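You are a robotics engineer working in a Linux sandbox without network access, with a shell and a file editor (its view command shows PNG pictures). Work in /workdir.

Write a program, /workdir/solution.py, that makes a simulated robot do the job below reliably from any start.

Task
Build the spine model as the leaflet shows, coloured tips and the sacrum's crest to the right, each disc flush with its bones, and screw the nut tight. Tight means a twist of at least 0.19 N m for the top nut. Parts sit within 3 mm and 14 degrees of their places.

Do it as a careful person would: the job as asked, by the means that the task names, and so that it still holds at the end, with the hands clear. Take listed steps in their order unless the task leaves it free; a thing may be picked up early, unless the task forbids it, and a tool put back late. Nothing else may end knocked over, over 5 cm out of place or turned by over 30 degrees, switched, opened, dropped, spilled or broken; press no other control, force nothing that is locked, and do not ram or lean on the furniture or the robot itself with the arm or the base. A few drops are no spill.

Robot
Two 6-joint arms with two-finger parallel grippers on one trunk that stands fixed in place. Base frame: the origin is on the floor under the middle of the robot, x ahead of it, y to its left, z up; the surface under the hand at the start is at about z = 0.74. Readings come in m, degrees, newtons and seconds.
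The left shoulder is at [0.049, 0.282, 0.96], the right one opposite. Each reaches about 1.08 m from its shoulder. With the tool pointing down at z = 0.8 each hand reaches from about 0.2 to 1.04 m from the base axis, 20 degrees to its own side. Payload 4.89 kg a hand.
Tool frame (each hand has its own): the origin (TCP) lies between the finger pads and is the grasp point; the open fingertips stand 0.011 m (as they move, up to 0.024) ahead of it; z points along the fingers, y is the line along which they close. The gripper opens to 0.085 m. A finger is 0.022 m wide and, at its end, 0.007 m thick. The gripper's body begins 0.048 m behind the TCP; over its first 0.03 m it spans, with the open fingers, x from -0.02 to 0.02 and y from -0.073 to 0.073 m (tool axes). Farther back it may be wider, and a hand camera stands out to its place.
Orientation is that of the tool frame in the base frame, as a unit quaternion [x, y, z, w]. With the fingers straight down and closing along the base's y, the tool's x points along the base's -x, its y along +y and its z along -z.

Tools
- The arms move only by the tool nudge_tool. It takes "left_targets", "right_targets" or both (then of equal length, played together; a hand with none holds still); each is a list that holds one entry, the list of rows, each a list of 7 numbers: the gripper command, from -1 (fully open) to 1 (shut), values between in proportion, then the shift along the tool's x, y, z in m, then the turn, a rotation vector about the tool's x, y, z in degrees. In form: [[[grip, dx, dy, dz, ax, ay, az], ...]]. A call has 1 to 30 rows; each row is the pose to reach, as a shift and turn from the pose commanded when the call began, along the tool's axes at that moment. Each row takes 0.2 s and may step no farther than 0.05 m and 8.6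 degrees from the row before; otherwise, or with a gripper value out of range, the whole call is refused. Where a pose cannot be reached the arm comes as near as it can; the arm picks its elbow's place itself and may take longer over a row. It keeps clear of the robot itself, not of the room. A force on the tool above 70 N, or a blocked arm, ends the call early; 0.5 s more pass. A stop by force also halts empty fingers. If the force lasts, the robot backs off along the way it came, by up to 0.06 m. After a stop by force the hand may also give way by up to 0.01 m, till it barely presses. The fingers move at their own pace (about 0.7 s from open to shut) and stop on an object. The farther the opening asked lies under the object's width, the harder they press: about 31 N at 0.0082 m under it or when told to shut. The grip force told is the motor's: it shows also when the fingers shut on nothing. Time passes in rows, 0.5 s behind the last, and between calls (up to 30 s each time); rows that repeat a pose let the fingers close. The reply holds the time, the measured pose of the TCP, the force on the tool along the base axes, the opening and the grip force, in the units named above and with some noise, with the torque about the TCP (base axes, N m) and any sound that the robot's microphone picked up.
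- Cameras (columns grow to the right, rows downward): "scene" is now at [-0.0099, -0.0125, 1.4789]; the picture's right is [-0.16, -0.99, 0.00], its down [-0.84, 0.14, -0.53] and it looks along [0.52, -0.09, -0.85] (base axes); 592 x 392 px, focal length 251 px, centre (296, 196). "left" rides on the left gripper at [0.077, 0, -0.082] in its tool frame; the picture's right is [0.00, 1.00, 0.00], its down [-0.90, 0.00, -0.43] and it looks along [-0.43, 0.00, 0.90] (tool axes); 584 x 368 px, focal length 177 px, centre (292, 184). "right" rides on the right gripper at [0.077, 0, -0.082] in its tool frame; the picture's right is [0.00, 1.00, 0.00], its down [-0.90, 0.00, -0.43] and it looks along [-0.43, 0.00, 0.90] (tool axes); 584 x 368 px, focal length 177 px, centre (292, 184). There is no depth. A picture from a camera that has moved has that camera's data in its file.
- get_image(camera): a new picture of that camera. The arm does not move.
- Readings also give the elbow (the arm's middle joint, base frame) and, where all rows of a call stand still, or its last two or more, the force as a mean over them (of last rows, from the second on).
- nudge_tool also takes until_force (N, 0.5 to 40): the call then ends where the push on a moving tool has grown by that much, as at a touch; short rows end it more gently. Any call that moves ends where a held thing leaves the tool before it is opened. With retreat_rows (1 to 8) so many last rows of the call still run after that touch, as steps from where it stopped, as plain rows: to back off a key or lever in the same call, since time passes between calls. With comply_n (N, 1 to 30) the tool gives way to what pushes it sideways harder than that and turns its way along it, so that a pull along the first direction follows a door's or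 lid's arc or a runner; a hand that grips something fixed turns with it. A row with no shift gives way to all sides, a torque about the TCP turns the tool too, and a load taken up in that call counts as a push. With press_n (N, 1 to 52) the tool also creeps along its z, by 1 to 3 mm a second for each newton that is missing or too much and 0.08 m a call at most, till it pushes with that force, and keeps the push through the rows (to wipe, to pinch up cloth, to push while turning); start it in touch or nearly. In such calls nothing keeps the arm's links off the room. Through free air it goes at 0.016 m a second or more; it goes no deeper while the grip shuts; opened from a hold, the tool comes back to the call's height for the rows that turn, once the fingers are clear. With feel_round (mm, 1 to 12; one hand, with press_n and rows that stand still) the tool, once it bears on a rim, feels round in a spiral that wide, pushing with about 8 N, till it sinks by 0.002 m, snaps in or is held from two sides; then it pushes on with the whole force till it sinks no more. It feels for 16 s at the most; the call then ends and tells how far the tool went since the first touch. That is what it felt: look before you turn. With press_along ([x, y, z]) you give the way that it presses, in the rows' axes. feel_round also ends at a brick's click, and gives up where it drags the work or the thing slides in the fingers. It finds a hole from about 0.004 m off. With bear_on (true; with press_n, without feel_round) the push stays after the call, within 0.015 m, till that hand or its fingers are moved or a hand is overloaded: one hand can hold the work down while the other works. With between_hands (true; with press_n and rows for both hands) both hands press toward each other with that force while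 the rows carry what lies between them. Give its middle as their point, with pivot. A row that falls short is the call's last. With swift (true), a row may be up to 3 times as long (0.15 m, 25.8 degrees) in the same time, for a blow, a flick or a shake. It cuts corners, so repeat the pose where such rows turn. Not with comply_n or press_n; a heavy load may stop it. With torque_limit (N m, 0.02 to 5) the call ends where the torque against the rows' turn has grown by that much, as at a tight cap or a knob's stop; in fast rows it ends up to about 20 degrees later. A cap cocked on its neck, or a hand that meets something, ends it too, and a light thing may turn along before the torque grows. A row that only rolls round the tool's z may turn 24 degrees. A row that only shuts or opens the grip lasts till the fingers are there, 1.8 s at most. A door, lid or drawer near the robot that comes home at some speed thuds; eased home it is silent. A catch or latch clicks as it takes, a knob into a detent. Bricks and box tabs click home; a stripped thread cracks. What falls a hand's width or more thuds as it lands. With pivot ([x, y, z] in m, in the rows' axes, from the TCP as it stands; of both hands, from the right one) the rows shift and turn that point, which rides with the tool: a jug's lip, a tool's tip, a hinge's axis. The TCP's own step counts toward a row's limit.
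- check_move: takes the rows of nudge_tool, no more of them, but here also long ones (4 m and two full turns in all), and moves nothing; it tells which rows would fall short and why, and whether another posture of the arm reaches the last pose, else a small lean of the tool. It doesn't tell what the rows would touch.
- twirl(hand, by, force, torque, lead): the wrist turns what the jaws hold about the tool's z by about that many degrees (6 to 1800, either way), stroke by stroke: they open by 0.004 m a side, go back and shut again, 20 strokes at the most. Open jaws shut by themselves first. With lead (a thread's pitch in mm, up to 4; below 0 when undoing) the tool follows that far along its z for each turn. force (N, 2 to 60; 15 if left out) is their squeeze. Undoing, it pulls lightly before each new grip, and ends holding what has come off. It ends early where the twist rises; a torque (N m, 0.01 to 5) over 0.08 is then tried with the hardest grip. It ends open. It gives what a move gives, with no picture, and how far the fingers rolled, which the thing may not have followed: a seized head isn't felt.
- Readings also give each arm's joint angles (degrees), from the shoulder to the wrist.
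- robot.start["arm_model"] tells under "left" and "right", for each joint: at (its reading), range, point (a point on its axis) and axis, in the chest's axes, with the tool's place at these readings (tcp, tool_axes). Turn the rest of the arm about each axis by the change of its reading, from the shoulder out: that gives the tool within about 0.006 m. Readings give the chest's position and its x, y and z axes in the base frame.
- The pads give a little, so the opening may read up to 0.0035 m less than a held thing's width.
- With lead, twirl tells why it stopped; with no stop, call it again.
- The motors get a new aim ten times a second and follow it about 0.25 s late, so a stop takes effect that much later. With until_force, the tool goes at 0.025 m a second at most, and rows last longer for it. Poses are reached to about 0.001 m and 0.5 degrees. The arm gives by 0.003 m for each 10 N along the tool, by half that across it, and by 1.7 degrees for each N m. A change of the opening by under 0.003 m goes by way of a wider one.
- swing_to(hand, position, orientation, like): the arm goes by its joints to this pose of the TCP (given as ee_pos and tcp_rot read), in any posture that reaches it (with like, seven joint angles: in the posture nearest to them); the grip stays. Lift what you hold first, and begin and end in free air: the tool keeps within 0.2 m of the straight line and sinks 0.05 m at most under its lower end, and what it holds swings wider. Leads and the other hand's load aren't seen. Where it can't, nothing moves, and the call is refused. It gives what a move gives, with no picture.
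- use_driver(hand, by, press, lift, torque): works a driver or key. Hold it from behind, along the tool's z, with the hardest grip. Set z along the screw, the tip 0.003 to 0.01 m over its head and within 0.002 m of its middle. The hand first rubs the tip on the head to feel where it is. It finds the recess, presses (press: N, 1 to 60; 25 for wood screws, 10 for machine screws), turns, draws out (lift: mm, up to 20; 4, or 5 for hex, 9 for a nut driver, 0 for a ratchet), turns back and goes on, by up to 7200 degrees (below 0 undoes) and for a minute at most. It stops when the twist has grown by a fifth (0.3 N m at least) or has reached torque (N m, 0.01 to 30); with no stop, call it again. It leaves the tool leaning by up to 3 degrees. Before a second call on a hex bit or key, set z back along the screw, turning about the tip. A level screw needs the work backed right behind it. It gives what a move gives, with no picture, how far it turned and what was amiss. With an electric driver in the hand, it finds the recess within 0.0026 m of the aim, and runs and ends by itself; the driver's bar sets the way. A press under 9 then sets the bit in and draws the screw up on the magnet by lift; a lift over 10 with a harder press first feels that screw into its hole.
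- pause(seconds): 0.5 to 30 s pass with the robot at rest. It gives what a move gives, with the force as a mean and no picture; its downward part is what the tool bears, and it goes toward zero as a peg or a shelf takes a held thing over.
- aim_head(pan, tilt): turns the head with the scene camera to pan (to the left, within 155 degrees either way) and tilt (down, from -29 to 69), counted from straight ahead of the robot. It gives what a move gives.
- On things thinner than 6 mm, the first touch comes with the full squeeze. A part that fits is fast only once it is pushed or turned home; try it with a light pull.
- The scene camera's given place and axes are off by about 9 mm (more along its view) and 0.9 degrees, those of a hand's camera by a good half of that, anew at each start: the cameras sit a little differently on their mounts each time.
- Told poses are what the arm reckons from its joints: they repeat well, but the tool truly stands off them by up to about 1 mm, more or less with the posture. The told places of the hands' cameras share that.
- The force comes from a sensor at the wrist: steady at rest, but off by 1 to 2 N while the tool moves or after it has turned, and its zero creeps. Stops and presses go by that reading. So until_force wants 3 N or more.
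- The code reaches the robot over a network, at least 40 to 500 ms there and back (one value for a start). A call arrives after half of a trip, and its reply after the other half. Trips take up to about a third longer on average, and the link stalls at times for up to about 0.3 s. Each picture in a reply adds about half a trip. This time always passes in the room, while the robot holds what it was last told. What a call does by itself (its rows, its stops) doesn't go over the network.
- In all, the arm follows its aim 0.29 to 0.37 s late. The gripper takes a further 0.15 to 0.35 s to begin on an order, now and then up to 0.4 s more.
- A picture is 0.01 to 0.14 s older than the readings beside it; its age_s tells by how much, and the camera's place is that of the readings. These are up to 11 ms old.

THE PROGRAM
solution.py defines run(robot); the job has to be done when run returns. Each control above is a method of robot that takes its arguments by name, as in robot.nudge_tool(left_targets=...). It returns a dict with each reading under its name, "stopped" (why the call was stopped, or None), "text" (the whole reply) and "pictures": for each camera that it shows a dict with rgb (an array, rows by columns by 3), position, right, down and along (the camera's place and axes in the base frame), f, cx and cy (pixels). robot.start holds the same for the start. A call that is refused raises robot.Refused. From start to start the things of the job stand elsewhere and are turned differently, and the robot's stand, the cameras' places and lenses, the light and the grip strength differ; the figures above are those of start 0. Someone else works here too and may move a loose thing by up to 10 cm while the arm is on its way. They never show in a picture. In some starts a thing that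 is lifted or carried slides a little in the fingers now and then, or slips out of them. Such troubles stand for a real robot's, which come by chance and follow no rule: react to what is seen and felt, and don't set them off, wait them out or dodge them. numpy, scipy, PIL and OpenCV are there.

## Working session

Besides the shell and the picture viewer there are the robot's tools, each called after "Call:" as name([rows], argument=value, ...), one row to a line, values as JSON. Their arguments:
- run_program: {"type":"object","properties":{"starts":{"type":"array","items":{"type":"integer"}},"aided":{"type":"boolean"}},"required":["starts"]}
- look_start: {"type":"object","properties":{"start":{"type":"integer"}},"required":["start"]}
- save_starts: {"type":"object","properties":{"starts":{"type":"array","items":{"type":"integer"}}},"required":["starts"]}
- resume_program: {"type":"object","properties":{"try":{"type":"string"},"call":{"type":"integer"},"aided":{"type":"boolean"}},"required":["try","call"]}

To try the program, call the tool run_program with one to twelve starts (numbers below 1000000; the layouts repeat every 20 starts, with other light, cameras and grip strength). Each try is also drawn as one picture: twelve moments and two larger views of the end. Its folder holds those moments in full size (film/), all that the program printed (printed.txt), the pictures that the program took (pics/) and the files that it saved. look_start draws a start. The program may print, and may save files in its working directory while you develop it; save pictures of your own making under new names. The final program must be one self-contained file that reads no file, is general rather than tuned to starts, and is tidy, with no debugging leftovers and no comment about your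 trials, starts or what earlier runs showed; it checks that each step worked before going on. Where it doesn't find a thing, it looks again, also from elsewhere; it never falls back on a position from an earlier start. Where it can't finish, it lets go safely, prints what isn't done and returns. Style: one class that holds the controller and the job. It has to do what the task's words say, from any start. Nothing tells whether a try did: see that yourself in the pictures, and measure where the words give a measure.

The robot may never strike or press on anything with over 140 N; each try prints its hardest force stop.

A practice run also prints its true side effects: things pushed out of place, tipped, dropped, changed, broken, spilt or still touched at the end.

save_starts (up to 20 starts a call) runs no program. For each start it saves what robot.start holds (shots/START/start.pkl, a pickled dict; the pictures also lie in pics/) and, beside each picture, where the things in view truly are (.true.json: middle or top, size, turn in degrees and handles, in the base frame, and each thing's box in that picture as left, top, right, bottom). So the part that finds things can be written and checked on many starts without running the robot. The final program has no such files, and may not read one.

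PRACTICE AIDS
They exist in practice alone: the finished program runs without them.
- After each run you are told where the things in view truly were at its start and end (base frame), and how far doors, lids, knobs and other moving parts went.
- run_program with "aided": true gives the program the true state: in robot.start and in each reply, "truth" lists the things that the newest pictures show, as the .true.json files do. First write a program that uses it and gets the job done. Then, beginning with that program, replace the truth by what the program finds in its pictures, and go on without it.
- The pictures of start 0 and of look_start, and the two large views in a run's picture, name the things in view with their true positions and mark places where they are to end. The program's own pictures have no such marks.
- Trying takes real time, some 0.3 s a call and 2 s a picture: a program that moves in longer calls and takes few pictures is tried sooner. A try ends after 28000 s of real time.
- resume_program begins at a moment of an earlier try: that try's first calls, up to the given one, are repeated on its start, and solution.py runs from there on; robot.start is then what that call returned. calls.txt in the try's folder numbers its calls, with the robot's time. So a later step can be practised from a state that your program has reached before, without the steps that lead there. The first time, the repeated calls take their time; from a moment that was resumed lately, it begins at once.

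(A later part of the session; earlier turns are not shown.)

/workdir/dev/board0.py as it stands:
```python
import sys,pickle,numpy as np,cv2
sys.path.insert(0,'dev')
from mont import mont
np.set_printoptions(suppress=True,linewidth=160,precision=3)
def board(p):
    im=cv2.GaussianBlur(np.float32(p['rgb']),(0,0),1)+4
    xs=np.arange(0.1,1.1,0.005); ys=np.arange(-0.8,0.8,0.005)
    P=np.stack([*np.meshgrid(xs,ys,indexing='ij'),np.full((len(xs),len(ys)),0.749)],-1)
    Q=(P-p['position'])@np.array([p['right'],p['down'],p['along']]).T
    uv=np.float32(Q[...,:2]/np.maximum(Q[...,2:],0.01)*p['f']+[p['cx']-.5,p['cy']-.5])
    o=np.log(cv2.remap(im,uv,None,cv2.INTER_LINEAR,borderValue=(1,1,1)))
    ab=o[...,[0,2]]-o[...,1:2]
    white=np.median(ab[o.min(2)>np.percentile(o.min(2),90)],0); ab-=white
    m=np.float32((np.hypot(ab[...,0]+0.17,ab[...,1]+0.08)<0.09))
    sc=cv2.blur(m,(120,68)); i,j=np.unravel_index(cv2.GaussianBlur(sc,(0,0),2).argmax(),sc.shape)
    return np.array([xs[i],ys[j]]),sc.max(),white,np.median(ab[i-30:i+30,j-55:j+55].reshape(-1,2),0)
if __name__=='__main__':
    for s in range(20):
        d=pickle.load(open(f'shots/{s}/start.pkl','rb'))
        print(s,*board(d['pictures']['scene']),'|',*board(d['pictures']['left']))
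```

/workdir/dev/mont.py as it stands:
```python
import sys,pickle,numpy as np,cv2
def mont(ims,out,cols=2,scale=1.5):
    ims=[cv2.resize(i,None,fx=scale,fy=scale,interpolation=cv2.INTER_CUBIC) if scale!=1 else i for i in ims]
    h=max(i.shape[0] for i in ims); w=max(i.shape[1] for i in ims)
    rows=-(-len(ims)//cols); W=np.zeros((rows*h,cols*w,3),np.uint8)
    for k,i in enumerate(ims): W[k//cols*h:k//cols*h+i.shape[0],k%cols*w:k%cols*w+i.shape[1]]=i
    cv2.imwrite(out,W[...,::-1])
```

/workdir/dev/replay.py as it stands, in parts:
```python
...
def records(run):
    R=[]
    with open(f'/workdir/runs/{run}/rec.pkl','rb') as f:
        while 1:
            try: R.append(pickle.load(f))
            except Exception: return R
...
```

```bash
cd /workdir && sed -n 1,340p src/e_builder.py
```

```text
# --------------------------------------------------------------------------------------- job

# Heading, lean and the lens's place over the board for the left hand; the right one mirrors them.
SURVEY = [(180, 12, (0, 0.15, 0.42)), (180, 0, (-0.12, 0.17, 0.24)), (90, -15, (-0.1, 0.36, 0.24)),
          (180, 15, (0.08, 0.2, 0.27)), (-90, 30, (0.06, 0.3, 0.25)), (-75, 45, (0.1, 0.14, 0.3))]
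DETOURS = [[], [(0.45, 0.2, 1.15)], [(0.32, 0.3, 1.05)], [(0.55, 0.45, 1.2)]]
SAFE_HEIGHT = 1.09
HOVER = 0.07
LONGEST_SLIDE = 0.045
NUT_TORQUE, NUT_PITCH = 0.27, 1.0
SEEN = 0.43


class SpineBuilder:
    """A step that fails raises RuntimeError; the part is then put down or found, and tried anew."""

    def __init__(self, robot):
        self.robot = robot
        self.state = robot.start
        self.aim = {hand: self.told(hand) for hand in SIDES}
        self.opening = dict.fromkeys(SIDES, WIDE_OPEN)
        self.mounts = {camera: Record(pose=np.eye(4), gain=None) for camera in (*SIDES, "scene")}
        self.board = self.stand = None
        self.fixtures, self.loose, self.stack = [], [], []
        self.hand = "right"
        self.load = None
        self.failed = []

    # ---- moving

    def told(self, hand):
        pose = shift(self.state[hand + "_ee_pos"])
        pose[:3, :3] = Rotation.from_quat(self.state[hand + "_tcp_rot"]).as_matrix()
        return pose

    @property
    def tool(self):
        return self.aim[self.hand]

    @property
    def width(self):
        return self.state[self.hand + "_grip_width"]

    def rest(self):
        """Lets the arm come to a stand, and takes out part of what it is off its aim."""
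        self.state = self.robot.pause(seconds=0.5)
        self.aim[self.hand] = shift(0.2 * (self.told(self.hand) - self.tool)[:3, 3]) @ self.tool

    def rows(self, poses):
        rows, before = [], np.zeros(3)
        for pose in poses:
            step = inverse(self.tool) @ pose
            twist = turn_of(step)
            if length(twist - before) > 180:
                twist *= 1 - 360 / length(twist)
            rows.append(np.r_[1 - 2 * self.opening[self.hand] / WIDE_OPEN, step[:3, 3], twist].tolist())
            before = twist
        return {self.hand + "_targets": [rows]}

    def follow(self, poses, force=None):
        """Runs through the poses; with a force, tells whether a touch ended the move."""
        guard, count = ({"until_force": force}, 30) if force else ({}, 20)
        for first in range(0, len(poses), count):
            chunk = poses[first:first + count]
            self.state = self.robot.nudge_tool(**self.rows(chunk), **guard)
            stop = self.state["stopped"]
            short = length((self.told(self.hand) - chunk[-1])[:3, 3]) > 0.012
            self.aim[self.hand] = self.told(self.hand) if stop else chunk[-1]
            if self.load and self.width < self.load.width / 2:
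                raise RuntimeError(f"the {self.load.shape.name} has left the fingers")
            if stop and force:
                return True
            if stop or short:
                raise RuntimeError(stop or "the arm fell short")
        return False

    def glide(self, goal, pace=0.025, force=None):
        start = self.tool
        way, twist = goal[:3, 3] - start[:3, 3], turn_of(inverse(start) @ goal)
        count = int(max(length(way) / pace, length(twist) / 6)) + 1
        return self.follow([shift(way * share) @ start @ spin(twist * share)
                            for share in np.arange(1, count + 1) / count], force)

        self.opening[self.hand] = min(opening, WIDE_OPEN)
        self.follow([self.tool])

    def rise(self, height=SAFE_HEIGHT):
        self.glide(lifted(self.hand, self.tool, height))

    def routes(self, goal):
        """Ways to the goal, from the direct one to ones that rise, go round and come down again."""
        hand, start = self.hand, self.tool
        for detour, height, straight in product(DETOURS, (0, 0.9, 0.98, 1.06, 1.12, 1.2), (True, False)):
            stops = [lifted(hand, start, height), *(mirrored(hand, at(DOWN, place)) for place in detour),
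                     lifted(hand, goal, height)]
            legs = [np.linspace(start, stops[0], 40), *(sweep(hand, *ends, straight) for ends in zip(stops, stops[1:])),
                    np.linspace(stops[-1], goal, 40)]
            yield [pose for leg in legs for pose in paced(leg)]

    def travel(self, goal):
        """Takes the hand and its load to the goal by the first way that keeps clear of everything."""
        hand, points = self.hand, self.obstacles(self.hand)
        width = max(self.width, self.opening[hand])
        ends = [(pose, self.gap(hand, pose, width, points, self.load)) for pose in (self.tool, goal)]

        def clear(pose):
            need = min(0.03, *(0.7 * gap + 0.25 * apart(pose, end) for end, gap in ends))
            return self.gap(hand, pose, width, points, self.load) >= min(need, 1.5 * need) - MM

        for route in self.routes(goal):
            joints = [joints_for(hand, pose, slack=4) for pose in [self.tool] + route]
            if any(angles is None for angles in joints) or abs(np.diff(joints, axis=0)).max(initial=0) > 40:
                continue
            if all(map(clear, route)) and self.reaches(route):
                self.follow(route)
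                return
        raise RuntimeError("no clear way for the arm")

    def reaches(self, poses):
        """Asks the robot whether its own body is in the way."""
        poses = poses[::-1][::len(poses) // 30 + 1][::-1]
        return not poses or "fall short" not in self.robot.check_move(**self.rows(poses))["text"]

    def park(self):
        self.travel(PARKED[self.hand])

    def use(self, hand):
        if hand != self.hand:
            self.park()
            self.hand = hand

    # ---- room

    def obstacles(self, hand, but=None):
        """Points on everything that the arm has to keep off."""
        clouds = [apply(thing.pose, thing.shape.skin) for thing in self.things() if thing is not but]
        return np.concatenate([parked_arm("left" if hand == "right" else "right"), *self.fixtures, *clouds])

    def things(self):
        return [thing for thing in (self.stand, *self.stack, *self.loose) if thing]

    def gap(self, hand, tool, width, points, load=None):
        """The least distance from the points to the arm, the hand and its load."""
        joints = joints_for(hand, tool, slack=4)
        if joints is None:
            return -1.0
        links = posture(hand, joints)[1]
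        near = apply(inverse(tool), points)
        near = near[(abs(near - [0.02, 0, -0.06]) < [0.115, 0.11, 0.175 if load else 0.12]).all(1)]
        gaps = [link_gap(links, points[points[:, 2] > links[..., 2].min() - 0.1]),
                box_gap(hand_boxes(round(width, 3)), near), box_gap(CAMERA_BOX, apply(inverse(CAMERA), near))]
        if load:
            gaps.append(box_gap(load.shape.boxes, apply(inverse(load.in_hand), near)))
        return min(gaps)

    # ---- seeing

    def view_of(self, camera, picture):
        told = shift(picture["position"])
        told[:3, :3] = Rotation.from_matrix(np.c_[picture["right"], picture["down"], picture["along"]]).as_matrix()
        view = Record(raw=picture["rgb"], told=told, mount=self.mounts[camera], focal=picture["f"], screens=[],
                      centre=np.array([picture["cx"], picture["cy"]]) - 0.5, tool=self.told(self.hand))
        if camera in SIDES:
            view.screens.append((None, view.tool, hand_boxes(round(self.width, 3))[:9]))
        rows, columns = view.raw.shape[:2]
        rays = (grid(np.arange(2, rows, 4), np.arange(2, columns, 4))[..., ::-1] - view.centre) / view.focal
        shown = unhidden(view, apply(eye(view), np.insert(rays, 2, 1, axis=2).reshape(-1, 3)))
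        view.sight = cv2.resize(np.float32(shown).reshape(rays.shape[:2]), (columns, rows))
        view.screens += [(thing.shape, thing.pose, thing.shape.boxes) for thing in self.things()]
        if self.load:
            view.screens.append((self.load.shape, view.tool @ self.load.in_hand, self.load.shape.boxes))
        develop(view)
        return view

    def look(self):
        self.rest()
        return self.view_of(self.hand, self.robot.get_image(camera=self.hand)["pictures"][self.hand])

    def look_from(self, places):
        """A view from each (heading, lean, place of the lens) that the hand in use can get to."""
        self.opening[self.hand] = WIDE_OPEN
        for heading, lean, place in places:
            pose = shift(place) @ leaning(heading, lean) @ shift(-LENS)
            if self.gap(self.hand, pose, WIDE_OPEN, self.obstacles(self.hand)) > 0.01:
                with suppress(RuntimeError):
                    self.travel(pose)
                    yield self.look()

    def look_round(self, offset=(0, 0, 0)):
        """Views of the whole board from both hands; they keep above the rod while it is not known."""
        views, stand = [], self.stand
        if not stand:
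            self.rise()
        for hand in sorted(SIDES, key=lambda name: name != self.hand):
            self.use(hand)
            side = SIDES[hand]
            for heading, lean, place in SURVEY:
                place = apply(self.board.pose, np.add(place, offset) * [1, side, 1])
                if not self.stand:
                    place[2] = max(place[2], SAFE_HEIGHT + 0.09)
                views += self.look_from([(heading * side, lean, place)])
                if views and self.mounts[hand].gain is None:
                    balance(views[-1:], self.board)
                if views and not self.stand:
                    self.stand = next((thing_at(STAND, levelled(pose, self.board.pose[2, 3]))
                                       for pose in spot(views, STAND, self.board, [np.eye(4)], 0.6)), None)
        self.stand = stand
        if len(views) < 3:
            raise RuntimeError("the hands cannot look over the board")
        return views

    def locate_board(self):
        for head in (None, (0, 55), (25, 50), (-25, 50)):
            if head:
                self.robot.aim_head(pan=head[0], tilt=head[1])
            view = self.view_of("scene", self.robot.get_image(camera="scene")["pictures"]["scene"])
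            balance([view])
            share, pose = find_board([view])
            if share > 0.25:
                self.board = thing_at(BOARD, pose)
                return
        raise RuntimeError("the kit's board is not in sight")

    def survey(self):
        """Finds the board, the stand and the parts, and from them how the hand cameras sit."""
        for self.hand in SIDES:
            self.rise()
            self.park()
        self.locate_board()
        views = self.look_round()
        self.board.pose = find_board(views)[1]
        for hand in SIDES:
            balance([view for view in views if view.mount is self.mounts[hand]], self.board)
        for view in views:
            del view.screens[1:]
        mounts = [(self.mounts[hand], (5, 5, 5, 0.5, 0.5, 0.5)) for hand in SIDES]
        fit(views, [(self.board, (10, 10, 2, 0.01, 0.01, 3))] + mounts, (8, 6, 4, 3, 2, 1.5))
        self.fixtures = [find_leaflet(views, self.board, aside) for aside in (0, -0.55)]
        self.fixtures.append(apply(self.board.pose, BOARD_PEG))
        self.identify(views)
        flat = [thing for thing in (self.board, *self.things()) if tilt_of(thing.pose) < 0.5]
        fit(views, [(thing, (3, 3, 3, 0.02, 0.02, 3)) for thing in flat] + mounts, (2, 2, 1.5, 1.5))
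        self.board.pose[2, 3] = np.median([thing.pose[2, 3] for thing in flat])
        for thing in self.things():
            thing.pose = measure(views, thing.shape, thing.pose, self.board).pose

    def missing(self):
        wanted = [STAND] + LEAFLET
        for thing in self.things():
            wanted.remove(thing.shape)
        return wanted

    def identify(self, views):
        """Looks in the views for whatever has no known place."""
        for shape in {shape.name: shape for shape in self.missing()}.values():
            found = []
            for rough in spot(views, shape, self.board, [np.eye(4), *shape.rests]):
                if not any(overlap(thing_at(shape, rough), other) for other in self.things()):
                    found.append(measure(views, shape, rough, self.board))
                if sum(thing.score > 0.65 for thing in found) >= self.missing().count(shape):
                    break
            for thing in sorted(found, key=lambda thing: -thing.score):
                if thing.score > SEEN and shape in self.missing() and not any(overlap(thing, other) for other in self.things()):
                    thing.views = views
                    if shape is STAND:
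                        self.place_stand(thing)
                    else:
                        self.loose.append(thing)

    def place_stand(self, stand):
        self.stand = stand
        for part in self.stack:
            part.pose = stand.pose @ part.seat

    def find(self, shape):
        """Looks again, from other places each time, till the stand and such a part are known."""
        for offset in ((0, 0, 0), (-0.04, 0.12, 0.05), (0.04, -0.08, 0.12), None):
            if self.stand and any(part.shape is shape for part in self.loose):
                return
            if offset:
                self.identify(self.look_round(offset))
        raise LookupError(f"the {shape.name if self.stand else 'stand'} is nowhere to be seen")

    def keep_track(self, view):
        """Forgets the things that the view does not show where they were."""
        gone = []
        for thing in (self.stand, *self.loose):
            score, count = support([view], thing)
            if count > 40 and score < 0.3:
                copy = thing_at(thing.shape, thing.pose)
                fit([view], [(thing, (1, 1, 0.5, 0.05, 0.05, 1))], (3, 2))
                if support([view], thing)[0] < 0.3:
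                    gone.append(thing)
                thing.pose = copy.pose
        self.forget(gone)
        if gone:
            self.identify(self.look_round())
            raise RuntimeError(f"the {gone[0].shape.name} is no longer where it was")

    def forget(self, things):
        self.loose = [part for part in self.loose if not any(part is thing for thing in things)]
        if any(self.stand is thing for thing in things):
            self.stand = None

    def check_load(self, view):
        """Measures how the part sits in the fingers; it counts as tilted only if that fits far better."""
        load = self.load
        pivot = view.tool @ shift(0, 0, fingertip(self.width) - 0.006)
        before = view.tool @ load.in_hand
        guesses = [(before, UNTILTED), (before, FREE)]
        guesses += [(shift(-UP * slide * MM) @ pivot @ turn("y", angle) @ inverse(pivot) @ before, FREE)
                    for slide, angle in product((0, 7, 15, 25), (0, 15, -15, 35, -35, 60, -60))]
        best, load.width = 0.4, self.width
        for index, (pose, spread) in enumerate(guesses):
            part = thing_at(load.shape, pose)
            fit([view], [(part, spread)], (8, 6, 4, 3, 2, 1.5, 1.5)[index < 2:])
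            score = support([view], part)[0] - 0.1 * (spread is FREE)
            if score > best:
                best, load.in_hand = score, inverse(view.tool) @ part.pose
            if index and best > 0.6:
                break
        if best <= 0.4:
            raise RuntimeError(f"the {load.shape.name} cannot be made out between the fingers")

    # ---- planning

    def seat(self, yaw):
        """Where the next part belongs, in the stand's frame."""
        return shift(UP * (PLATE_TOP + sum(part.shape.height for part in self.stack))) @ turn("z", yaw)

    def delivery(self, hand, shape, hold, width, yaws=None):
        """The least height over its seat to which a part so held can be lowered, and the yaw for it."""
        points, options = self.obstacles(hand), [(np.inf, 0, 0)]
        for yaw in yaws or shape.yaws:
            seated = self.stand.pose @ self.seat(yaw) @ hold
            top = ROD_TOP + 0.04 - self.seat(yaw)[2, 3]
            if shape is NUT and tilt_of(seated @ DOWN) > 8:
                continue
            if len(list(self.lookouts(hand, shift(UP * top) @ seated, width, points))) < 2:
```

```bash
cd /workdir && sed -n 340,680p src/e_builder.py; cat src/z_debug.py
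```

```text
            if len(list(self.lookouts(hand, shift(UP * top) @ seated, width, points))) < 2:
                continue
            for lift in [*np.arange(top, 0.007, -0.012), 0.006, 0]:
                tool = shift(UP * lift) @ seated
                joints = joints_for(hand, tool)
                if joints is None or self.gap(hand, tool, width + 0.012, points) < 0.004:
                    break
                if shape is NUT or self.seat(yaw)[2, 3] + lift < SQUARE_TOP - 0.008:
                    options.append((lift, abs(joints[5]), yaw))
        return min(options)[::2]

    def access(self, hand, tool, width, points):
        """The cheapest way down to a grasp on the table: its cost, pose, opening and way up."""
        if tool[2, 2] > -0.5 or abs(tool[2, 1]) > 0.75:
            return None
        way = UP - tool[:3, 1] * tool[2, 1]
        way /= length(way)
        lifts = [way * step for step in (0, 0.015, 0.035, HOVER)] + [way * HOVER + UP * step for step in (0.06, 0.13)]
        if any(joints_for(hand, shift(lift) @ tool) is None for lift in lifts):
            return None
        options = []
        for spare, cost in ((0.02, 0), (0.013, 0.7), (0.007, 3)):
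            corners = apply(tool, np.concatenate([hand_corners(round(w, 3)) for w in (width, width + spare)]))
            sunk = max((floor_under(self.board, corners) - corners[:, 2]).max() + 0.7 * MM, 0)
            if sunk > 3 * MM:
                continue
            raised = shift(way * sunk) @ tool
            room = min(self.gap(hand, shift(lift) @ raised, width + spare, points) - min(length(lift) / 6, 0.012) for lift in lifts)
            beside = apply(inverse(self.board.pose), corners)
            cost += 4 * (np.minimum(abs(beside[:, 1]) - BOARD_HALF[1] - 0.05, 0.055) > beside[:, 2].clip(0) ).any()
            if room > -2 * MM:
                cost += 1.5 * sunk / MM + 8 * max(1 - room / 0.01, 0) ** 2
                options.append(Record(cost=cost, hand=hand, tool=raised, opening=width + spare, way=way))
        return min(options, key=lambda option: option.cost, default=None)

    def deliveries(self, shape):
        """The hands and grips that can take this part down the rod, each with its cost."""
        for hand, grasp in product(SIDES, shape.grips):
            slide = self.delivery(hand, shape, grasp.tool, grasp.width)[0]
            if slide <= LONGEST_SLIDE:
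                yield hand, grasp, grasp.cost + max(slide - 0.007, 0) * 100

    def best_pick(self, part, choices):
        points = {hand: self.obstacles(hand, but=part) for hand in SIDES}
        best = Record(cost=np.inf)
        for hand, grasp, cost in sorted(choices, key=lambda choice: choice[2]):
            cost += 0.4 * (hand != self.hand) + 5 * self.failed.count((hand, id(grasp)))
            cost += 5 * max(-SIDES[hand] * part.pose[1, 3] - 0.1, 0)
            tool = part.pose @ grasp.tool
            slope = np.degrees(tool[2, 1] - grasp.tool[2, 1])
            for roll in (0, slope.clip(-10, 10))[:1 + (abs(slope) > 5)]:
                if cost + abs(roll) / 5 < best.cost:
                    pivot = shift(apply(part.pose, grasp.centre))
                    rolled = pivot @ spin(np.cross(UP, tool[:3, 1]) * roll) @ inverse(pivot) @ tool
                    option = self.access(hand, rolled, grasp.width, points[hand])
                    if option and option.cost + cost + abs(roll) / 5 < best.cost:
                        best = option
                        best.cost, best.part, best.grasp = option.cost + cost + abs(roll) / 5, part, grasp
        return best

    def plan(self, shape):
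        """The best pick of such a part: straight for the rod, or else to put it down more handily."""
        choices = list(self.deliveries(shape))
        choices += [(hand, grasp, 6 + grasp.cost + abs(grasp.lean) / 25) for hand, grasp in product(SIDES, shape.grips)]
        pick = min((self.best_pick(part, choices) for part in self.loose if part.shape is shape), key=lambda pick: pick.cost)
        if pick.cost == np.inf:
            raise LookupError(f"no hand can get at the {shape.name}")
        return pick

    def resting_place(self):
        """A free place on the board for the load, from which it is easily taken to the rod."""
        part, hand, points = self.load, self.hand, self.obstacles(self.hand)
        middle = part.shape.boxes[0].mean(0) * [1, 1, 0]
        radius = length((part.shape.skin - middle)[:, :2]).max()
        places = apply(self.board.pose, points_of(*(np.arange(0.04 - half, half - 0.039, 0.02) for half in BOARD_HALF), [0]))
        room = cKDTree(points[points[:, 2] < 0.9, :2]).query(places[:, :2])[0] - radius
        choices = list(self.deliveries(part.shape)) if self.stand else []
        enough = min((cost for *_, cost in choices), default=0) + 2
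        best = Record(cost=np.inf)
        while room.max() > 0.004 and best.cost > enough:
            place, cramped = places[room.argmax()], max(0.025 - room.max(), 0) * 100
            room[length(places - place) < 0.035] = 0
            enough += 0.3
            for yaw in range(0, 360, 30):
                pose = at(turn("z", yaw), place) @ shift(-middle)
                option = self.access(hand, pose @ inverse(part.in_hand), part.width, points)
                if option and option.cost + cramped < best.cost:
                    option.cost += cramped + min(self.best_pick(thing_at(part.shape, pose), choices).cost, 30)
                    best = min(best, option, key=lambda entry: entry.cost)
        return best if best.cost < np.inf else part.origin

    # ---- handling

    def pick_up(self, pick):
        part = pick.part
        self.use(pick.hand)
        self.opening[self.hand] = pick.opening
        planned, views = part.pose, []
        for lift in (pick.way * HOVER + UP * 0.13, pick.way * HOVER):
            self.travel(shift(lift) @ pick.tool)
            views.append(self.look())
            self.keep_track(views[-1])
        part.pose = measure(part.views + views, part.shape, part.pose, self.board).pose
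        fit(views[-1:], [(part, (2, 2, 0.3, 0.05, 0.05, 1))], (3, 2, 1.5))
        if support(views[-1:], part)[0] < SEEN:
            self.forget([part])
            raise RuntimeError(f"the {part.shape.name} does not lie as expected")
        if part.shape is NUT:
            part.pose = part.pose @ turn("z", -yaw_of(inverse(planned) @ part.pose))
        change = inverse(planned) @ part.pose
        if length(change[:3, 3]) > 0.004 or length(turn_of(change)) > 6:
            part.views = part.views + views
            raise RuntimeError(f"the {part.shape.name} lies differently from what was planned for")
        self.failed.append((pick.hand, id(pick.grasp)))
        tool = part.pose @ inverse(planned) @ pick.tool
        self.glide(shift(pick.way * (part.shape.height - pick.grasp.centre[2] + 0.025)) @ tool)
        self.glide(tool, 0.005, force=6)
        if length(self.tool[:3, 3] - tool[:3, 3]) > 2.5 * MM:
            self.glide(shift(pick.way * HOVER) @ tool)
            self.forget([part])
            raise RuntimeError(f"the hand met something on its way down to the {part.shape.name}")
        self.set_grip(0)
        self.forget([part])
        if abs(self.width - pick.grasp.width) > 0.005:
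            raise RuntimeError(f"the fingers shut to {self.width:.3f} m, which is not the {part.shape.name}'s width")
        self.load = Record(shape=part.shape, in_hand=inverse(self.told(self.hand)) @ part.pose,
                           width=self.width, origin=pick)
        self.glide(shift(pick.way * 0.015) @ self.tool, 0.008)
        self.glide(shift(pick.way * HOVER) @ tool)

    def let_go(self, opening):
        self.load = None
        self.set_grip(opening)

    def put_down(self):
        """Lowers the load on a free place, or else on the one it came from, till it touches."""
        load, place = self.load, self.resting_place()
        try:
            self.travel(shift(place.way * HOVER) @ place.tool)
        except RuntimeError:
            place = load.origin
            self.travel(shift(place.way * HOVER) @ place.tool)
        self.glide(shift(place.way * 0.01) @ place.tool, 0.005, force=5) or self.glide(place.tool, 0.002, force=5)
        pose = self.tool @ load.in_hand
        self.let_go(place.opening)
        self.glide(shift(place.way * HOVER) @ place.tool)
        views = [self.look()]
        found = measure(views, load.shape, pose, self.board)
        if found.score > SEEN:
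            found.views = views
            self.loose.append(found)

    def over_rod(self, height, yaw):
        """The tool's pose that puts the load's lower end on the rod's axis at this height."""
        return self.stand.pose @ shift(UP * height) @ turn("z", yaw) @ inverse(self.load.in_hand)

    def lookouts(self, hand, above, width, points):
        """Poses turned like this one from which the camera sees the rod to either side of the load."""
        lens, across = apply(above, LENS), above[:3, 1]
        ahead = np.cross(UP, across) * np.sign(above[2, 0] - 0.2)
        to_tip = apply(self.stand.pose, UP * ROD_TOP) - lens
        for side in (-1, 1):
            poses = (shift(to_tip + to_tip[2] * (aside * side * across + back * ahead - UP)) @ above
                     for aside, back in ((0.6, 0.5), (0.35, 0.55), (0.6, 0.3)))
            yield from islice((pose for pose in poses if self.gap(hand, pose, width, points) > 0.01), 1)

    def line_up(self, yaw):
        """Measures rod and load with the carrying hand's camera and stops just over the rod's tip."""
        views = []
        poses = self.lookouts(self.hand, self.over_rod(ROD_TOP + 0.018, yaw), self.width, self.obstacles(self.hand))
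        for pose in sorted(poses, key=lambda pose: apart(pose, self.tool)):
            self.travel(pose)
            views.append(self.look())
        stand = thing_at(STAND, self.stand.pose)
        fit(views, [(stand, (3, 3, 0.1, 0.1, 0.1, 0.5))], (6, 4, 3, 2, 1.5, 1.5))
        if support(views, stand)[0] < SEEN:
            self.rise()
            self.stand = None
            raise RuntimeError("the stand is not where it was")
        self.place_stand(thing_at(STAND, levelled(stand.pose @ shift(UP * SQUARE_TOP), self.stand.pose[2, 3])))
        self.check_load(views[-1])
        self.glide(self.over_rod(ROD_TOP + 0.018, yaw))
        self.glide(self.over_rod(ROD_TOP + 0.004, yaw), 0.003, force=4)

    def height_on_rod(self):
        return (inverse(self.stand.pose) @ self.tool @ self.load.in_hand)[2, 3]

    def lift_off_rod(self):
        self.glide(shift(UP * (ROD_TOP + 0.018 - self.height_on_rod())) @ self.tool, 0.005)

    def dip(self, height, yaw, aside=(0, 0, 0)):
        """Lowers the load gently through a height on the rod, and tells whether it touched."""
        steps = (3, *range(3, -9, -1))
        return self.follow([shift(aside) @ self.over_rod(height + step * MM, yaw) for step in steps], force=4)

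    def feel_past(self, height, yaw, pitch, count, depth=7.5 * MM):
        """Lowers the load past a step in the rod, trying places on a spiral till it sinks that deep."""
        load, measured = self.load, self.load.in_hand
        for index in range(count):
            load.in_hand = measured @ shift(turn("z", 137.5 * index)[:3, 0] * pitch * np.sqrt(index))
            self.dip(height, yaw)
            if self.height_on_rod() < height - depth:
                return True
        load.in_hand = measured
        return False

    def thread(self, yaw):
        """Threads the load on the rod, takes it down and leaves it on its seat."""
        load, seat = self.load, self.seat(yaw)
        for twist in (0, 3, -3):
            self.line_up(yaw + twist)
            if self.feel_past(ROD_TOP, yaw + twist, 1.3 * MM, 12):
                self.glide(self.over_rod(SQUARE_TOP + 0.004, yaw + twist), 0.002, force=4)
                if self.feel_past(SQUARE_TOP, yaw + twist, 0.45 * MM, 20):
                    break
            self.lift_off_rod()
        else:
            raise RuntimeError(f"the {load.shape.name} does not go on the rod")
        slide = self.delivery(self.hand, load.shape, inverse(load.in_hand), load.width, [yaw])[0]
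        goal = min(seat[2, 3] + max(slide, 1.5 * MM), self.height_on_rod())
        for force in (8, 12, 16, 16, 16):
            if self.glide(self.over_rod(goal, yaw + twist), 0.005, force) and self.height_on_rod() > goal + 0.006:
                self.set_grip(load.width - 0.003)  # a lighter grip lets a cocked part straighten
            else:
                break
        self.let_go(load.width + 0.012)
        self.rest()
        if not self.is_seated(load.shape):
            raise RuntimeError(f"the {load.shape.name} is not seen on its seat")

    def is_seated(self, shape):
        """Draws the hand back and looks whether the next part is in its place; it then counts as built in."""
        seat = self.stand.pose @ self.seat(0)
        heading = np.degrees(np.arctan2(self.tool[0, 1], -self.tool[1, 1]))
        self.rise(max(self.tool[2, 3] + 0.04, seat[2, 3] + shape.height + 0.04))
        lens = np.array([-0.11, 0, shape.height + 0.15])
        places = ((angle, 40, apply(at(turn("z", angle), seat[:3, 3]), lens))
                  for angle in heading + np.array([0, 40, -40, 80, -80, 120, -120, 160, -160]))
        views = []
        for view in islice(self.look_from(places), 3):
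            views.append(view)
            part = thing_at(shape, seat)
            fit(views, [(part, (0.5, 0.5, 2, 0.1, 0.1, 0.1 if shape is NUT else 4))])
            miss = inverse(seat) @ part.pose
            if support(views, part)[0] > SEEN and abs(miss[2, 3]) < 3 * MM and abs(yaw_of(miss)) < 12:
                part.seat = self.seat(yaw_of(miss))
                self.stack.append(part)
                return True
        return False

    def screw_on(self, yaw):
        """Sets the nut on the thread, runs it down and tightens it."""
        nut = self.load
        self.line_up(yaw)
        if self.dip(ROD_TOP, yaw, aside=self.tool[:3, 1] * 0.005):  # its rim on the tip tells its height
            nut.in_hand = nut.in_hand @ shift(UP * (ROD_TOP - self.height_on_rod()))
        if not self.feel_past(ROD_TOP, yaw, 0.5 * MM, 30, depth=4.5 * MM):
            raise RuntimeError("the nut does not go on the thread")
        self.let_go(nut.width + 0.008)
        self.tighten()

    def tighten(self):
        place = apply(self.stand.pose @ self.seat(0), UP * (0.008 + fingertip(self.width)))
        for _ in range(8):
            self.glide(at(self.tool, place), 0.002, force=6)
            self.state = self.robot.twirl(hand=self.hand, by=900, force=15, torque=NUT_TORQUE, lead=NUT_PITCH)
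            self.aim[self.hand] = self.told(self.hand)
            stop = self.state["stopped"]
            if stop:
                break
        self.set_grip(0.045)
        if "torque asked" not in str(stop) or not self.is_seated(NUT):
            raise RuntimeError("the nut is not tight on the top vertebra")

    # ---- the job

    def advance(self, shape):
        """One attempt at the next part: it ends on the rod, or on the board ready for a better grip."""
        self.find(shape)
        self.pick_up(self.plan(shape))
        self.check_load(self.look())
        slide, yaw = self.delivery(self.hand, shape, inverse(self.load.in_hand), self.load.width)
        if slide > LONGEST_SLIDE + 0.015:
            self.put_down()
        elif shape is NUT:
            self.screw_on(yaw)
        else:
            self.thread(yaw)
        self.failed.pop()

    def make_safe(self):
        """Puts down what the hand still holds and lifts it clear."""
        if self.load and self.width > self.load.width / 2:
            if self.stand and length((self.tool @ self.load.in_hand - self.stand.pose)[:2, 3]) < 0.02:
                self.lift_off_rod()
            self.put_down()
        else:
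            self.let_go(max(self.opening[self.hand], self.width + 0.012, 0.03))
            self.rise(min(self.tool[2, 3] + HOVER, SAFE_HEIGHT))

    def build(self):
        self.survey()
        for step, shape in enumerate(LEAFLET):
            for _ in range(9):
                if len(self.stack) > step:
                    break
                try:
                    self.advance(shape)
                except RuntimeError as trouble:
                    print(f"Trying again: {trouble}.")
                    try:
                        self.make_safe()
                    except RuntimeError:
                        self.make_safe()
            if len(self.stack) <= step:
                raise LookupError(f"the {shape.name} could not be fitted")

    def run(self):
        try:
            self.build()
            print("The spine model is built and its nut is tight.")
        except (RuntimeError, LookupError, self.robot.Refused) as trouble:
            left = ", ".join(shape.name for shape in LEAFLET[len(self.stack):])
            print(f"Not done, as {trouble}. Still to fit: {left}.")
        with suppress(RuntimeError, self.robot.Refused):
            self.make_safe()
            self.park()


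def run(robot):
    SpineBuilder(robot).run()


import pickle, time, traceback
class Recorder:
    def __init__(s, robot):
        s.r = robot; s.Refused = robot.Refused; s.start = robot.start; s.f = open('rec.pkl', 'wb'); s.put('start', {}, robot.start)
    def put(s, name, kw, out):
        out = dict(out)
        out['pictures'] = {c: {**p, 'rgb': cv2.imencode('.png', p['rgb'])[1]} for c, p in out.get('pictures', {}).items()}
        who = [f.name for f in traceback.extract_stack() if f.filename == __file__]
        pickle.dump((name, kw, out, who), s.f); s.f.flush()
    def __getattr__(s, name):
        def call(**kw):
            try: out = getattr(s.r, name)(**kw)
            except s.r.Refused as e:
                s.put(name, kw, {'refused': str(e)}); raise
            s.put(name, kw, out); return out
        return call
def run(robot):
    try: SpineBuilder(Recorder(robot)).run()
    except Exception: print(traceback.format_exc()[-900:])
```

```bash
cd /workdir; cat dev/ed.py; cat dev/h.py; cat dev/replay.py; ls runs | tail -30
```

```text
def sub(f,*pairs):
    f='/workdir/src/'+[x for x in __import__('os').listdir('/workdir/src') if x.startswith(f+'_')][0]
    s=open(f).read()
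    for a,b in zip(pairs[::2],pairs[1::2]):
        if isinstance(a,tuple):
            assert s.count(a[0])==1,(a,s.count(a[0])); i=s.index(a[0]); j=s.index(a[1],i+1); s=s[:i]+b+s[j:]
        else:
            assert s.count(a)==1,(f,a,s.count(a)); s=s.replace(a,b)
    open(f,'w').write(s)
import sys,pickle,numpy as np,cv2,time
sys.path.insert(0,'/workdir/dev')
from mont import mont
import spine as sp
from spine import *
np.set_printoptions(suppress=True,linewidth=170,precision=2)
STARTS=[1,3,4,5,8,9,10,11,13,14,17,18]
def toolpose(st,h):
    T=shift(st[h+'_ee_pos']); T[:3,:3]=Rotation.from_quat(st[h+'_tcp_rot']).as_matrix(); return T
def crop(view,things,size=300,box=None,gain=1):
    L=[outline(view,t) for t in things]; L=[l for l in L if l is not None]
    if not L: return None
    U=np.concatenate([l.spots for l in L]); B=L[0].spots if box is None else box
    o=(B.min(0)+B.max(0))/2; k=(size-10)/(np.ptp(B,axis=0).max()+10)
    im=cv2.warpAffine(np.uint8(np.clip(view.rgb*gain,0,255)),np.c_[np.eye(2)*k,size/2-o*k],(size,size),flags=cv2.INTER_CUBIC)
    for u in U: cv2.circle(im,np.int32((u-o)*k+size/2+.5),1,(255,0,255),-1)
    return im
def full(view,things,k=2):
    im=cv2.resize(np.uint8(np.clip(view.rgb,0,255)),None,fx=k,fy=k,interpolation=cv2.INTER_CUBIC)
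    for t in things:
        l=outline(view,t)
        if l is not None:
            for u in l.spots: cv2.circle(im,np.int32((u+.5)*k),0 if k<2 else 1,(255,0,255),-1)
    return im
def desc(T): return '%s y%.1f t%.1f'%(np.round(T[:3,3]*1000,1),yaw_of(T),tilt_of(T))
from board0 import board as board0
def hboxes(w):
    t,y=fingertip(w)/MM,w/2/MM
    side=np.array([[[-11,y,t-40],[11,y+8,t]],[[-14,y,t-60],[14,y+20,t-36]],[[-14,y,-100],[14,y+32,t-46]],[[-20,y-2,-100],[20,y+20,t-56]]])
    other=side[:,::-1]*[1,-1,1]; b=np.r_[side,other,[[[-20,-38,-102],[20,38,-48]]]]
    return np.stack([b.min(1),b.max(1)],1)*MM
def mkview(s,mounts,board):
    p=s['pic']; h=s['cam']; T=shift(p['position']); R=np.array([p['right'],p['down'],p['along']]).T; T[:3,:3]=Rotation.from_matrix(R).as_matrix()
    tool=toolpose(s['state'],h)
    v=Record(rgb=np.float32(p['rgb']),told=T,mount=mounts[h],focal=p['f'],centre=np.array([p['cx'],p['cy']])-.5,tool=tool,hand=h,w=s['state'][h+'_grip_width'])
    v.screens=[(None,tool,(getattr(sp,'hand_boxes',None) or hboxes)(v.w))]
    P=apply(board.pose,grid(np.arange(-.15,.15,.01),np.arange(-.28,.28,.01),[0.]).reshape(-1,3))
    px,seen=project(v,P); ok=framed(v,px)&(seen[:,2]>.02)&unhidden(v,P)
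    c=sample(cv2.blur(v.rgb,(3,3)),px[ok][None])[0]+1 if ok.sum()>20 else MAT_TINT[None]*100
    g=np.median(c/c[:,1:2],0); v.gain=MAT_TINT/g; v.level=np.median(c[:,1]); v.rgb=v.rgb*np.float32(v.gain*100/v.level)
    v.maps={}; G=points_of(np.arange(2,368,4),np.arange(2,584,4))[:,::-1]
    v.sight=cv2.resize(np.float32(unhidden(v,apply(eye(v),np.c_[(G-v.centre)/v.focal,np.ones(len(G))]))).reshape(92,146),(584,368))
    return v
def load(s):
    S=pickle.load(open(f'runs/008_start{s}/shots.pkl','rb')); T={(t['name'],tuple(t['centre'])):t for x in S for t in x['truth']}
    return S,list(T.values())
SHAPES={x.name:x for x in LEAFLET+[STAND]}
def views(r):
    S,bp=pickle.load(open(f'/workdir/runs/{r}/views.pkl','rb'))
    for v in S.values():
        for t in [v.load,v.stand,*v.stack,*v.loose]:
            if t: t.shape=SHAPES[t.shape]
        v.screens=[(SHAPES.get(a,getattr(sp,'FINGERS',None)),T,B) for a,T,B in v.screens]; v.raw=cv2.imdecode(v.raw,1); v.sight=np.float32(cv2.imdecode(v.sight,0))/255; develop(v)
    return S,thing_at(BOARD,bp)
"replay.py RUN [-v]: runs the run's own program on its recorded replies, and logs"
from h import *
import types,traceback
def records(run):
    R=[]
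    with open(f'/workdir/runs/{run}/rec.pkl','rb') as f:
        while 1:
            try: R.append(pickle.load(f))
            except Exception: return R
def decode(out): return {**out,'pictures':{c:{**p,'rgb':cv2.imdecode(p['rgb'],1)} for c,p in out.get('pictures',{}).items()}}
def calls(run,a=0,b=None,only=False):
    for i,(n,kw,o,who) in list(enumerate(records(run)))[a:b]:
        h=kw.get('hand') or kw.get('camera') or next((k.split('_')[0] for k in kw if 'targets' in k),None) or locals().get('h') or 'left'
        if only and not(o.get('stopped') or o.get('heard') or 'refused' in o or 'fall short' in o.get('text','')): continue
        w='>'.join(x for x in who if x not in('run','build','call','put','follow','advance','__init__'))
        if 't' in o and h!='scene': print(i,o['t'],h[0],w,np.round(np.array(o[h+'_ee_pos'])*1000,1),'F',o[h+'_ft_force'],'w',o[h+'_grip_width'],(o['stopped'] or '')[:110],o.get('heard') or '',o.get('fingers rolled',''))
        else: print(i,n,w,o.get('refused') or (o['text'][:150] if 'fall' in o['text'] else ''))
if __name__=='__main__':
    calls(sys.argv[1],*map(int,sys.argv[2:4]),only=len(sys.argv)==2)
class End(BaseException): pass
class Player:
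    class Refused(Exception): pass
    def __init__(s,run,stop=None): s.R=records(run); s.i=0; s.start=decode(s.R[0][2]); s.stop=stop or len(s.R); s.truth=[]
    def __getattr__(s,name):
        def call(**kw):
            s.i+=1
            if s.i>=s.stop: raise End
            n,k,o,_=s.R[s.i]
            if n!=name: print('DIVERGED',s.i,n,name); raise End
            if 'refused' in o: raise s.Refused(o['refused'])
            if n=='get_image': s.truth=o.get('truth',[])
            return decode(o)
        return call
def replay(run,stop=None,own=True,hook=None):
    "returns the builder and {call: snapshot at each picture}"
    m=types.ModuleType('m'); m.__file__='m'
    if own: exec(open(f'/workdir/runs/{run}/solution.py').read(),m.__dict__)
    else: m=sp
    p=Player(run,stop); b=getattr(m,'X',m.SpineBuilder)(p); m.print=lambda *a,**k:0; shots={}; vo=b.view_of
    def view_of(c,pic):
        v=vo(c,pic); v.call=p.i; v.truth=p.truth; v.hand=c; v.who=[x for x in p.R[p.i][3] if x not in('run','build','call','put','advance','look')]
        cp=lambda t:t and Record(**{k:x for k,x in vars(t).items()})
        v.load=cp(b.load); v.stand=cp(b.stand); v.stack=[cp(t) for t in b.stack]; v.loose=[cp(t) for t in b.loose]; shots[p.i]=v; return v
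    b.view_of=view_of
    if hook: hook(m,b,p)
    try: b.run()
    except End: pass
    return m,b,shots
def where(v,name,near=None):
    T=[t for t in v.truth if name in t['name']]
    if near is not None: T=sorted(T,key=lambda t:length(t['centre']-near))[:1]
    return [(t['centre'],t['yaw'],t['tilt']) for t in T]
008_start5
008_start8
008_start9
009_start0
009_start9
010_start0
010_start3
010_start9
011_start0
011_start3
012_start0
012_start3
012_start9
013_start0
013_start14
013_start3
013_start9
014_start12
014_start15
014_start16
014_start2
014_start6
014_start7
015_start7
016_start7
017_start2
018_start16
018_start2
018_start6
018_start7
```

```bash
cd /workdir/dev && cat > tw.py <<'E'
from replay import *
for r in sys.argv[1:]:
    print(r)
    for i,(n,kw,o,who) in enumerate(records(r)):
        if n=='twirl': print('  ',i,{k:v for k,v in kw.items() if k!='hand'},o.get('t'),o.get('fingers rolled'),o.get('stopped'),o.get('heard'))
E
OMP_NUM_THREADS=1 python tw.py 014_start2 014_start6 014_start7 014_start12 014_start15 014_start16 015_start7 016_start7 017_start2; cat mock.py
```

```text
014_start2
   597 {'by': 900, 'force': 15, 'torque': 0.27, 'lead': 1.0} 1017.6 900.0 None None
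   599 {'by': 900, 'force': 15, 'torque': 0.27, 'lead': 1.0} 1085.1 900.0 None None
   601 {'by': 900, 'force': 15, 'torque': 0.27, 'lead': 1.0} 1135.2 390.0 the twist at the wrist rose to the torque asked for None
014_start6
   515 {'by': 900, 'force': 15, 'torque': 0.27, 'lead': 1.0} 883.0 900.0 None None
   517 {'by': 900, 'force': 15, 'torque': 0.27, 'lead': 1.0} 950.3 900.0 None None
   519 {'by': 900, 'force': 15, 'torque': 0.27, 'lead': 1.0} 1020.5 587.0 it turns too hard, or the strokes slip, at about 0.25 N m None
014_start7
   554 {'by': 900, 'force': 15, 'torque': 0.27, 'lead': 1.0} 897.8 900.0 None None
   556 {'by': 900, 'force': 15, 'torque': 0.27, 'lead': 1.0} 965.7 900.0 None None
   558 {'by': 900, 'force': 15, 'torque': 0.27, 'lead': 1.0} 1006.6 403.0 it turns too hard, or the strokes slip, at about 0.23 N m None
014_start12
   591 {'by': 900, 'force': 15, 'torque': 0.27, 'lead': 1.0} 1173.3 900.0 None None
   593 {'by': 900, 'force': 15, 'torque': 0.27, 'lead': 1.0} 1240.3 900.0 None None
   595 {'by': 900, 'force': 15, 'torque': 0.27, 'lead': 1.0} 1284.7 397.0 the twist at the wrist rose to the torque asked for None
014_start15
   839 {'by': 900, 'force': 15, 'torque': 0.27, 'lead': 1.0} 1598.9 900.0 None None
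   841 {'by': 900, 'force': 15, 'torque': 0.27, 'lead': 1.0} 1664.7 900.0 None None
   843 {'by': 900, 'force': 15, 'torque': 0.27, 'lead': 1.0} 1708.7 353.0 it turns too hard, or the strokes slip, at about 0.26 N m None
014_start16
   573 {'by': 900, 'force': 15, 'torque': 0.27, 'lead': 1.0} 1102.2 900.0 None None
   575 {'by': 900, 'force': 15, 'torque': 0.27, 'lead': 1.0} 1168.5 900.0 None None
   577 {'by': 900, 'force': 15, 'torque': 0.27, 'lead': 1.0} 1211.2 379.0 it turns too hard, or the strokes slip, at about 0.25 N m None
015_start7
from h import *
import colorsys,traceback
LAY=pickle.load(open('/workdir/dev/lay.pkl','rb')); SH={x.name:x for x in LEAFLET+[STAND]}
COL={k:tuple(255*c for c in colorsys.hsv_to_rgb(h/360,s,v)) for k,(h,s,v) in dict(mat=(150,.145,.4),teal=(188,.42,.55),bone=(44,.19,.65),brass=(44,.75,.55),red=(3,.65,.6),orange=(27,.7,.6),yellow=(51,.7,.7),green=(131,.5,.6),blue=(220,.65,.55),white=(0,0,.7),any=(0,0,.25),hole=(0,0,.05)).items()}
class Mock:
    class Refused(Exception): pass
    def __init__(s,lay,seed=0,jig=0):
        s.rng=np.random.default_rng(seed); out,s.leaf=LAY[lay]; s.th=[thing_at(SH[n],T.copy()) for n,T in out]
        s.stand=[t for t in s.th if t.shape is STAND][0]; s.board=shift(s.stand.pose[:3,3]+[.02,-.012,0])
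        need=list(LEAFLET)
        for t in s.th:
            if t.shape in need: need.remove(t.shape)
        for sh in need: t=thing_at(sh,np.eye(4)); s.scatter(t); s.th.append(t)
        if jig:
            for t in s.th:
                if t is not s.stand: s.scatter(t)
        s.T={h:at(DOWN,[.55,.3*k,1.05]) for h,k in SIDES.items()}; s.w=dict.fromkeys(SIDES,.085); s.t=0; s.held=None; s.top=PLATE_TOP; s.log=[]; s.npic=s.ncall=0
        s.dots=np.c_[np.zeros(900),s.rng.uniform(-.2,.2,900),s.rng.uniform(0,.29,900)]; s.start=s.state(); s.hook=None
    def scatter(s,t,rest=np.eye(4)):
        P=cKDTree(np.concatenate([apply(o.pose,o.shape.skin) for o in s.th if o is not t])[:,:2])
        while 1:
            t.pose=s.board@shift(s.rng.uniform(-.16,.16),s.rng.uniform(-.29,.29),-apply(rest,t.shape.vertices)[:,2].min())@turn('z',s.rng.uniform(0,360))@rest
            if P.query(apply(t.pose,t.shape.skin)[:,:2])[0].min()>.008: return
    def state(s,stop=None):
        s.ncall+=1; s.t+=.3; d=dict(stopped=stop,text='',t=s.t,heard=None)
        for h in SIDES: d.update({h+'_ee_pos':s.T[h][:3,3],h+'_tcp_rot':Rotation.from_matrix(s.T[h][:3,:3]).as_quat(),h+'_grip_width':s.w[h],h+'_joint angles':np.insert(joints_for(h,s.T[h],5),2,0),h+'_ft_force':[0,0,0],h+'_moment':[0,0,0]})
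        return d
    def pause(s,seconds): s.t+=seconds; return s.state()
    def check_move(s,**k): s.t+=.3; return dict(text='ok')
    def aim_head(s,**k): return s.state()
    def twirl(s,hand,**k):
        s.grip(hand,.034); s.t+=100; d=s.state('the twist at the wrist rose to the torque asked for'); d['fingers rolled']=0; return d
    def grip(s,h,w):
        if s.held and s.held[0]==h:
            if w>s.w[h]:
                t=s.held[1]; s.held=None; r=inverse(s.stand.pose)@t.pose; s.w[h]=w
                if length(r[:2,3])<.004:
                    s.log.append('%s%s:%.0f/%.0f'%(h[0].upper(),t.shape.name[:3],tilt_of(s.T[h]@DOWN),(r[2,3]-s.top)*1000)); t.pose=s.stand.pose@shift(0,0,s.top)@turn('z',90*round(yaw_of(r)/90)); s.top+=t.shape.height
                else: s.log.append('(put)')
            return
        if w<s.w[h]:
            for t in s.th:
                q=apply(inverse(s.T[h])@t.pose,np.r_[t.shape.skin,t.shape.vertices]); q=q[(abs(q[:,0])<.011)&(q[:,2]<.021)&(q[:,2]>-.015)&(abs(q[:,1])<s.w[h]/2)]
                if len(q) and np.ptp(q[:,1])>w: s.w[h]=np.ptp(q[:,1]); s.held=[h,t,inverse(s.T[h])@t.pose]; return
        s.w[h]=w
    def nudge_tool(s,until_force=None,**k):
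        (key,[rows]),=[(a,b) for a,b in k.items() if 'targets' in a]; h=key.split('_')[0]; T0=s.T[h]; prev=np.zeros(6); assert len(rows)<=30
        for r in np.array(rows):
            if length(r[1:4]-prev[:3])>.05 or length(turn_of(inverse(spin(prev[3:]))@spin(r[4:])))>(24 if abs(r[4:6]).max()<1e-6 else 8.6) or abs(r[0])>1: raise AssertionError(('row',r,prev))
            prev=r[1:]; s.T[h]=T0@at(spin(r[4:]),r[1:4]); s.t+=.2; assert joints_for(h,s.T[h],5) is not None
            if s.held and s.held[0]==h: s.held[1].pose=s.T[h]@s.held[2]
            s.grip(h,(1-r[0])*.0425)
            if until_force and s.held and s.held[0]==h:
                q=(inverse(s.stand.pose)@s.held[1].pose)[:3,3]
                if .002<length(q[:2])<.02 and .26<q[2]<.27: return s.state('touch')
            if s.hook and s.hook(s,h): return s.state('left the tool')
        s.t+=.5; return s.state()
    def get_image(s,camera):
        s.npic+=1; s.t+=.5
        if camera=='scene': T=shift(0,0,1.48); T[:3,:3]=np.array([[0,-1,0],[-.83,0,-.558],[.558,0,-.83]]).T; f=251
        else: C=shift(LENS); C[:3,:3]=np.array([[0,1,0],[-.9029,0,-.43],[-.43,0,.9029]]).T; T=s.T[camera]@C; f=177
        K=2; im=np.full((368*K,584*K,3),170,np.uint8); Ti=inverse(T)
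        def pr(P): Q=apply(Ti,P); Q=Q[Q[:,2]>.01]; return np.int32(((Q[:,:2]/Q[:,2:]*f+[292,184])*K-.5)*16)
        def poly(P,c):
            u=pr(P)
            if len(u)>2: cv2.fillConvexPoly(im,cv2.convexHull(u),c,shift=4)
        poly(apply(s.board,BOARD.vertices),COL['mat'])
        for u in pr(apply(s.leaf,s.dots)): cv2.circle(im,u,50,(60,60,60),-1,shift=4)
        D=[]
        for t in s.th:
            P=apply(t.pose,t.shape.vertices); d0=length(P.mean(0)-T[:3,3])
            for p in sum(t.shape.layers,[]): D.append((9 if p.colour=='white' else length(P[p.index]-T[:3,3]).max() if t is s.stand else d0+.001*length(P[p.index].mean(0)-T[:3,3]),P[p.index],COL[p.colour]))
            for p in t.shape.marks:
                a,b,c=P[p.index[:3]]
                if np.cross(b-a,c-a)@(T[:3,3]-a)>0: D.append((8 if t is s.stand else d0,P[p.index],COL[p.colour]))
        for _,P,c in sorted(D,key=lambda d:-d[0]): poly(P,c)
        im=cv2.GaussianBlur(cv2.resize(im,(584,368),interpolation=cv2.INTER_AREA),(0,0),.5)
        return dict(pictures={camera:dict(rgb=im,position=T[:3,3],right=T[:3,0],down=T[:3,1],along=T[:3,2],f=f,cx=292,cy=184)})
if __name__=='__main__':
    for lay in map(int,sys.argv[1:]):
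        m=Mock(lay%20,lay,lay>=20); t0=time.time(); print('---',lay)
        try: sp.run(m)
        except Exception: print([(f.name,f.lineno) for f in traceback.extract_tb(sys.exc_info()[2])][-6:],repr(sys.exc_info()[1]))
        print(*m.log,'| sim %.0f cpu %.0f pics %d calls %d'%(m.t,time.time()-t0,m.npic,m.ncall),flush=True)Traceback (most recent call last):
  File "/workdir/dev/tw.py", line 4, in <module>
    for i,(n,kw,o,who) in enumerate(records(r)):
                                    ~~~~~~~^^^
  File "/workdir/dev/replay.py", line 6, in records
    with open(f'/workdir/runs/{run}/rec.pkl','rb') as f:
         ~~~~^^^^^^^^^^^^^^^^^^^^^^^^^^^^^^^^^^^^^
FileNotFoundError: [Errno 2] No such file or directory: '/workdir/runs/015_start7/rec.pkl'
```

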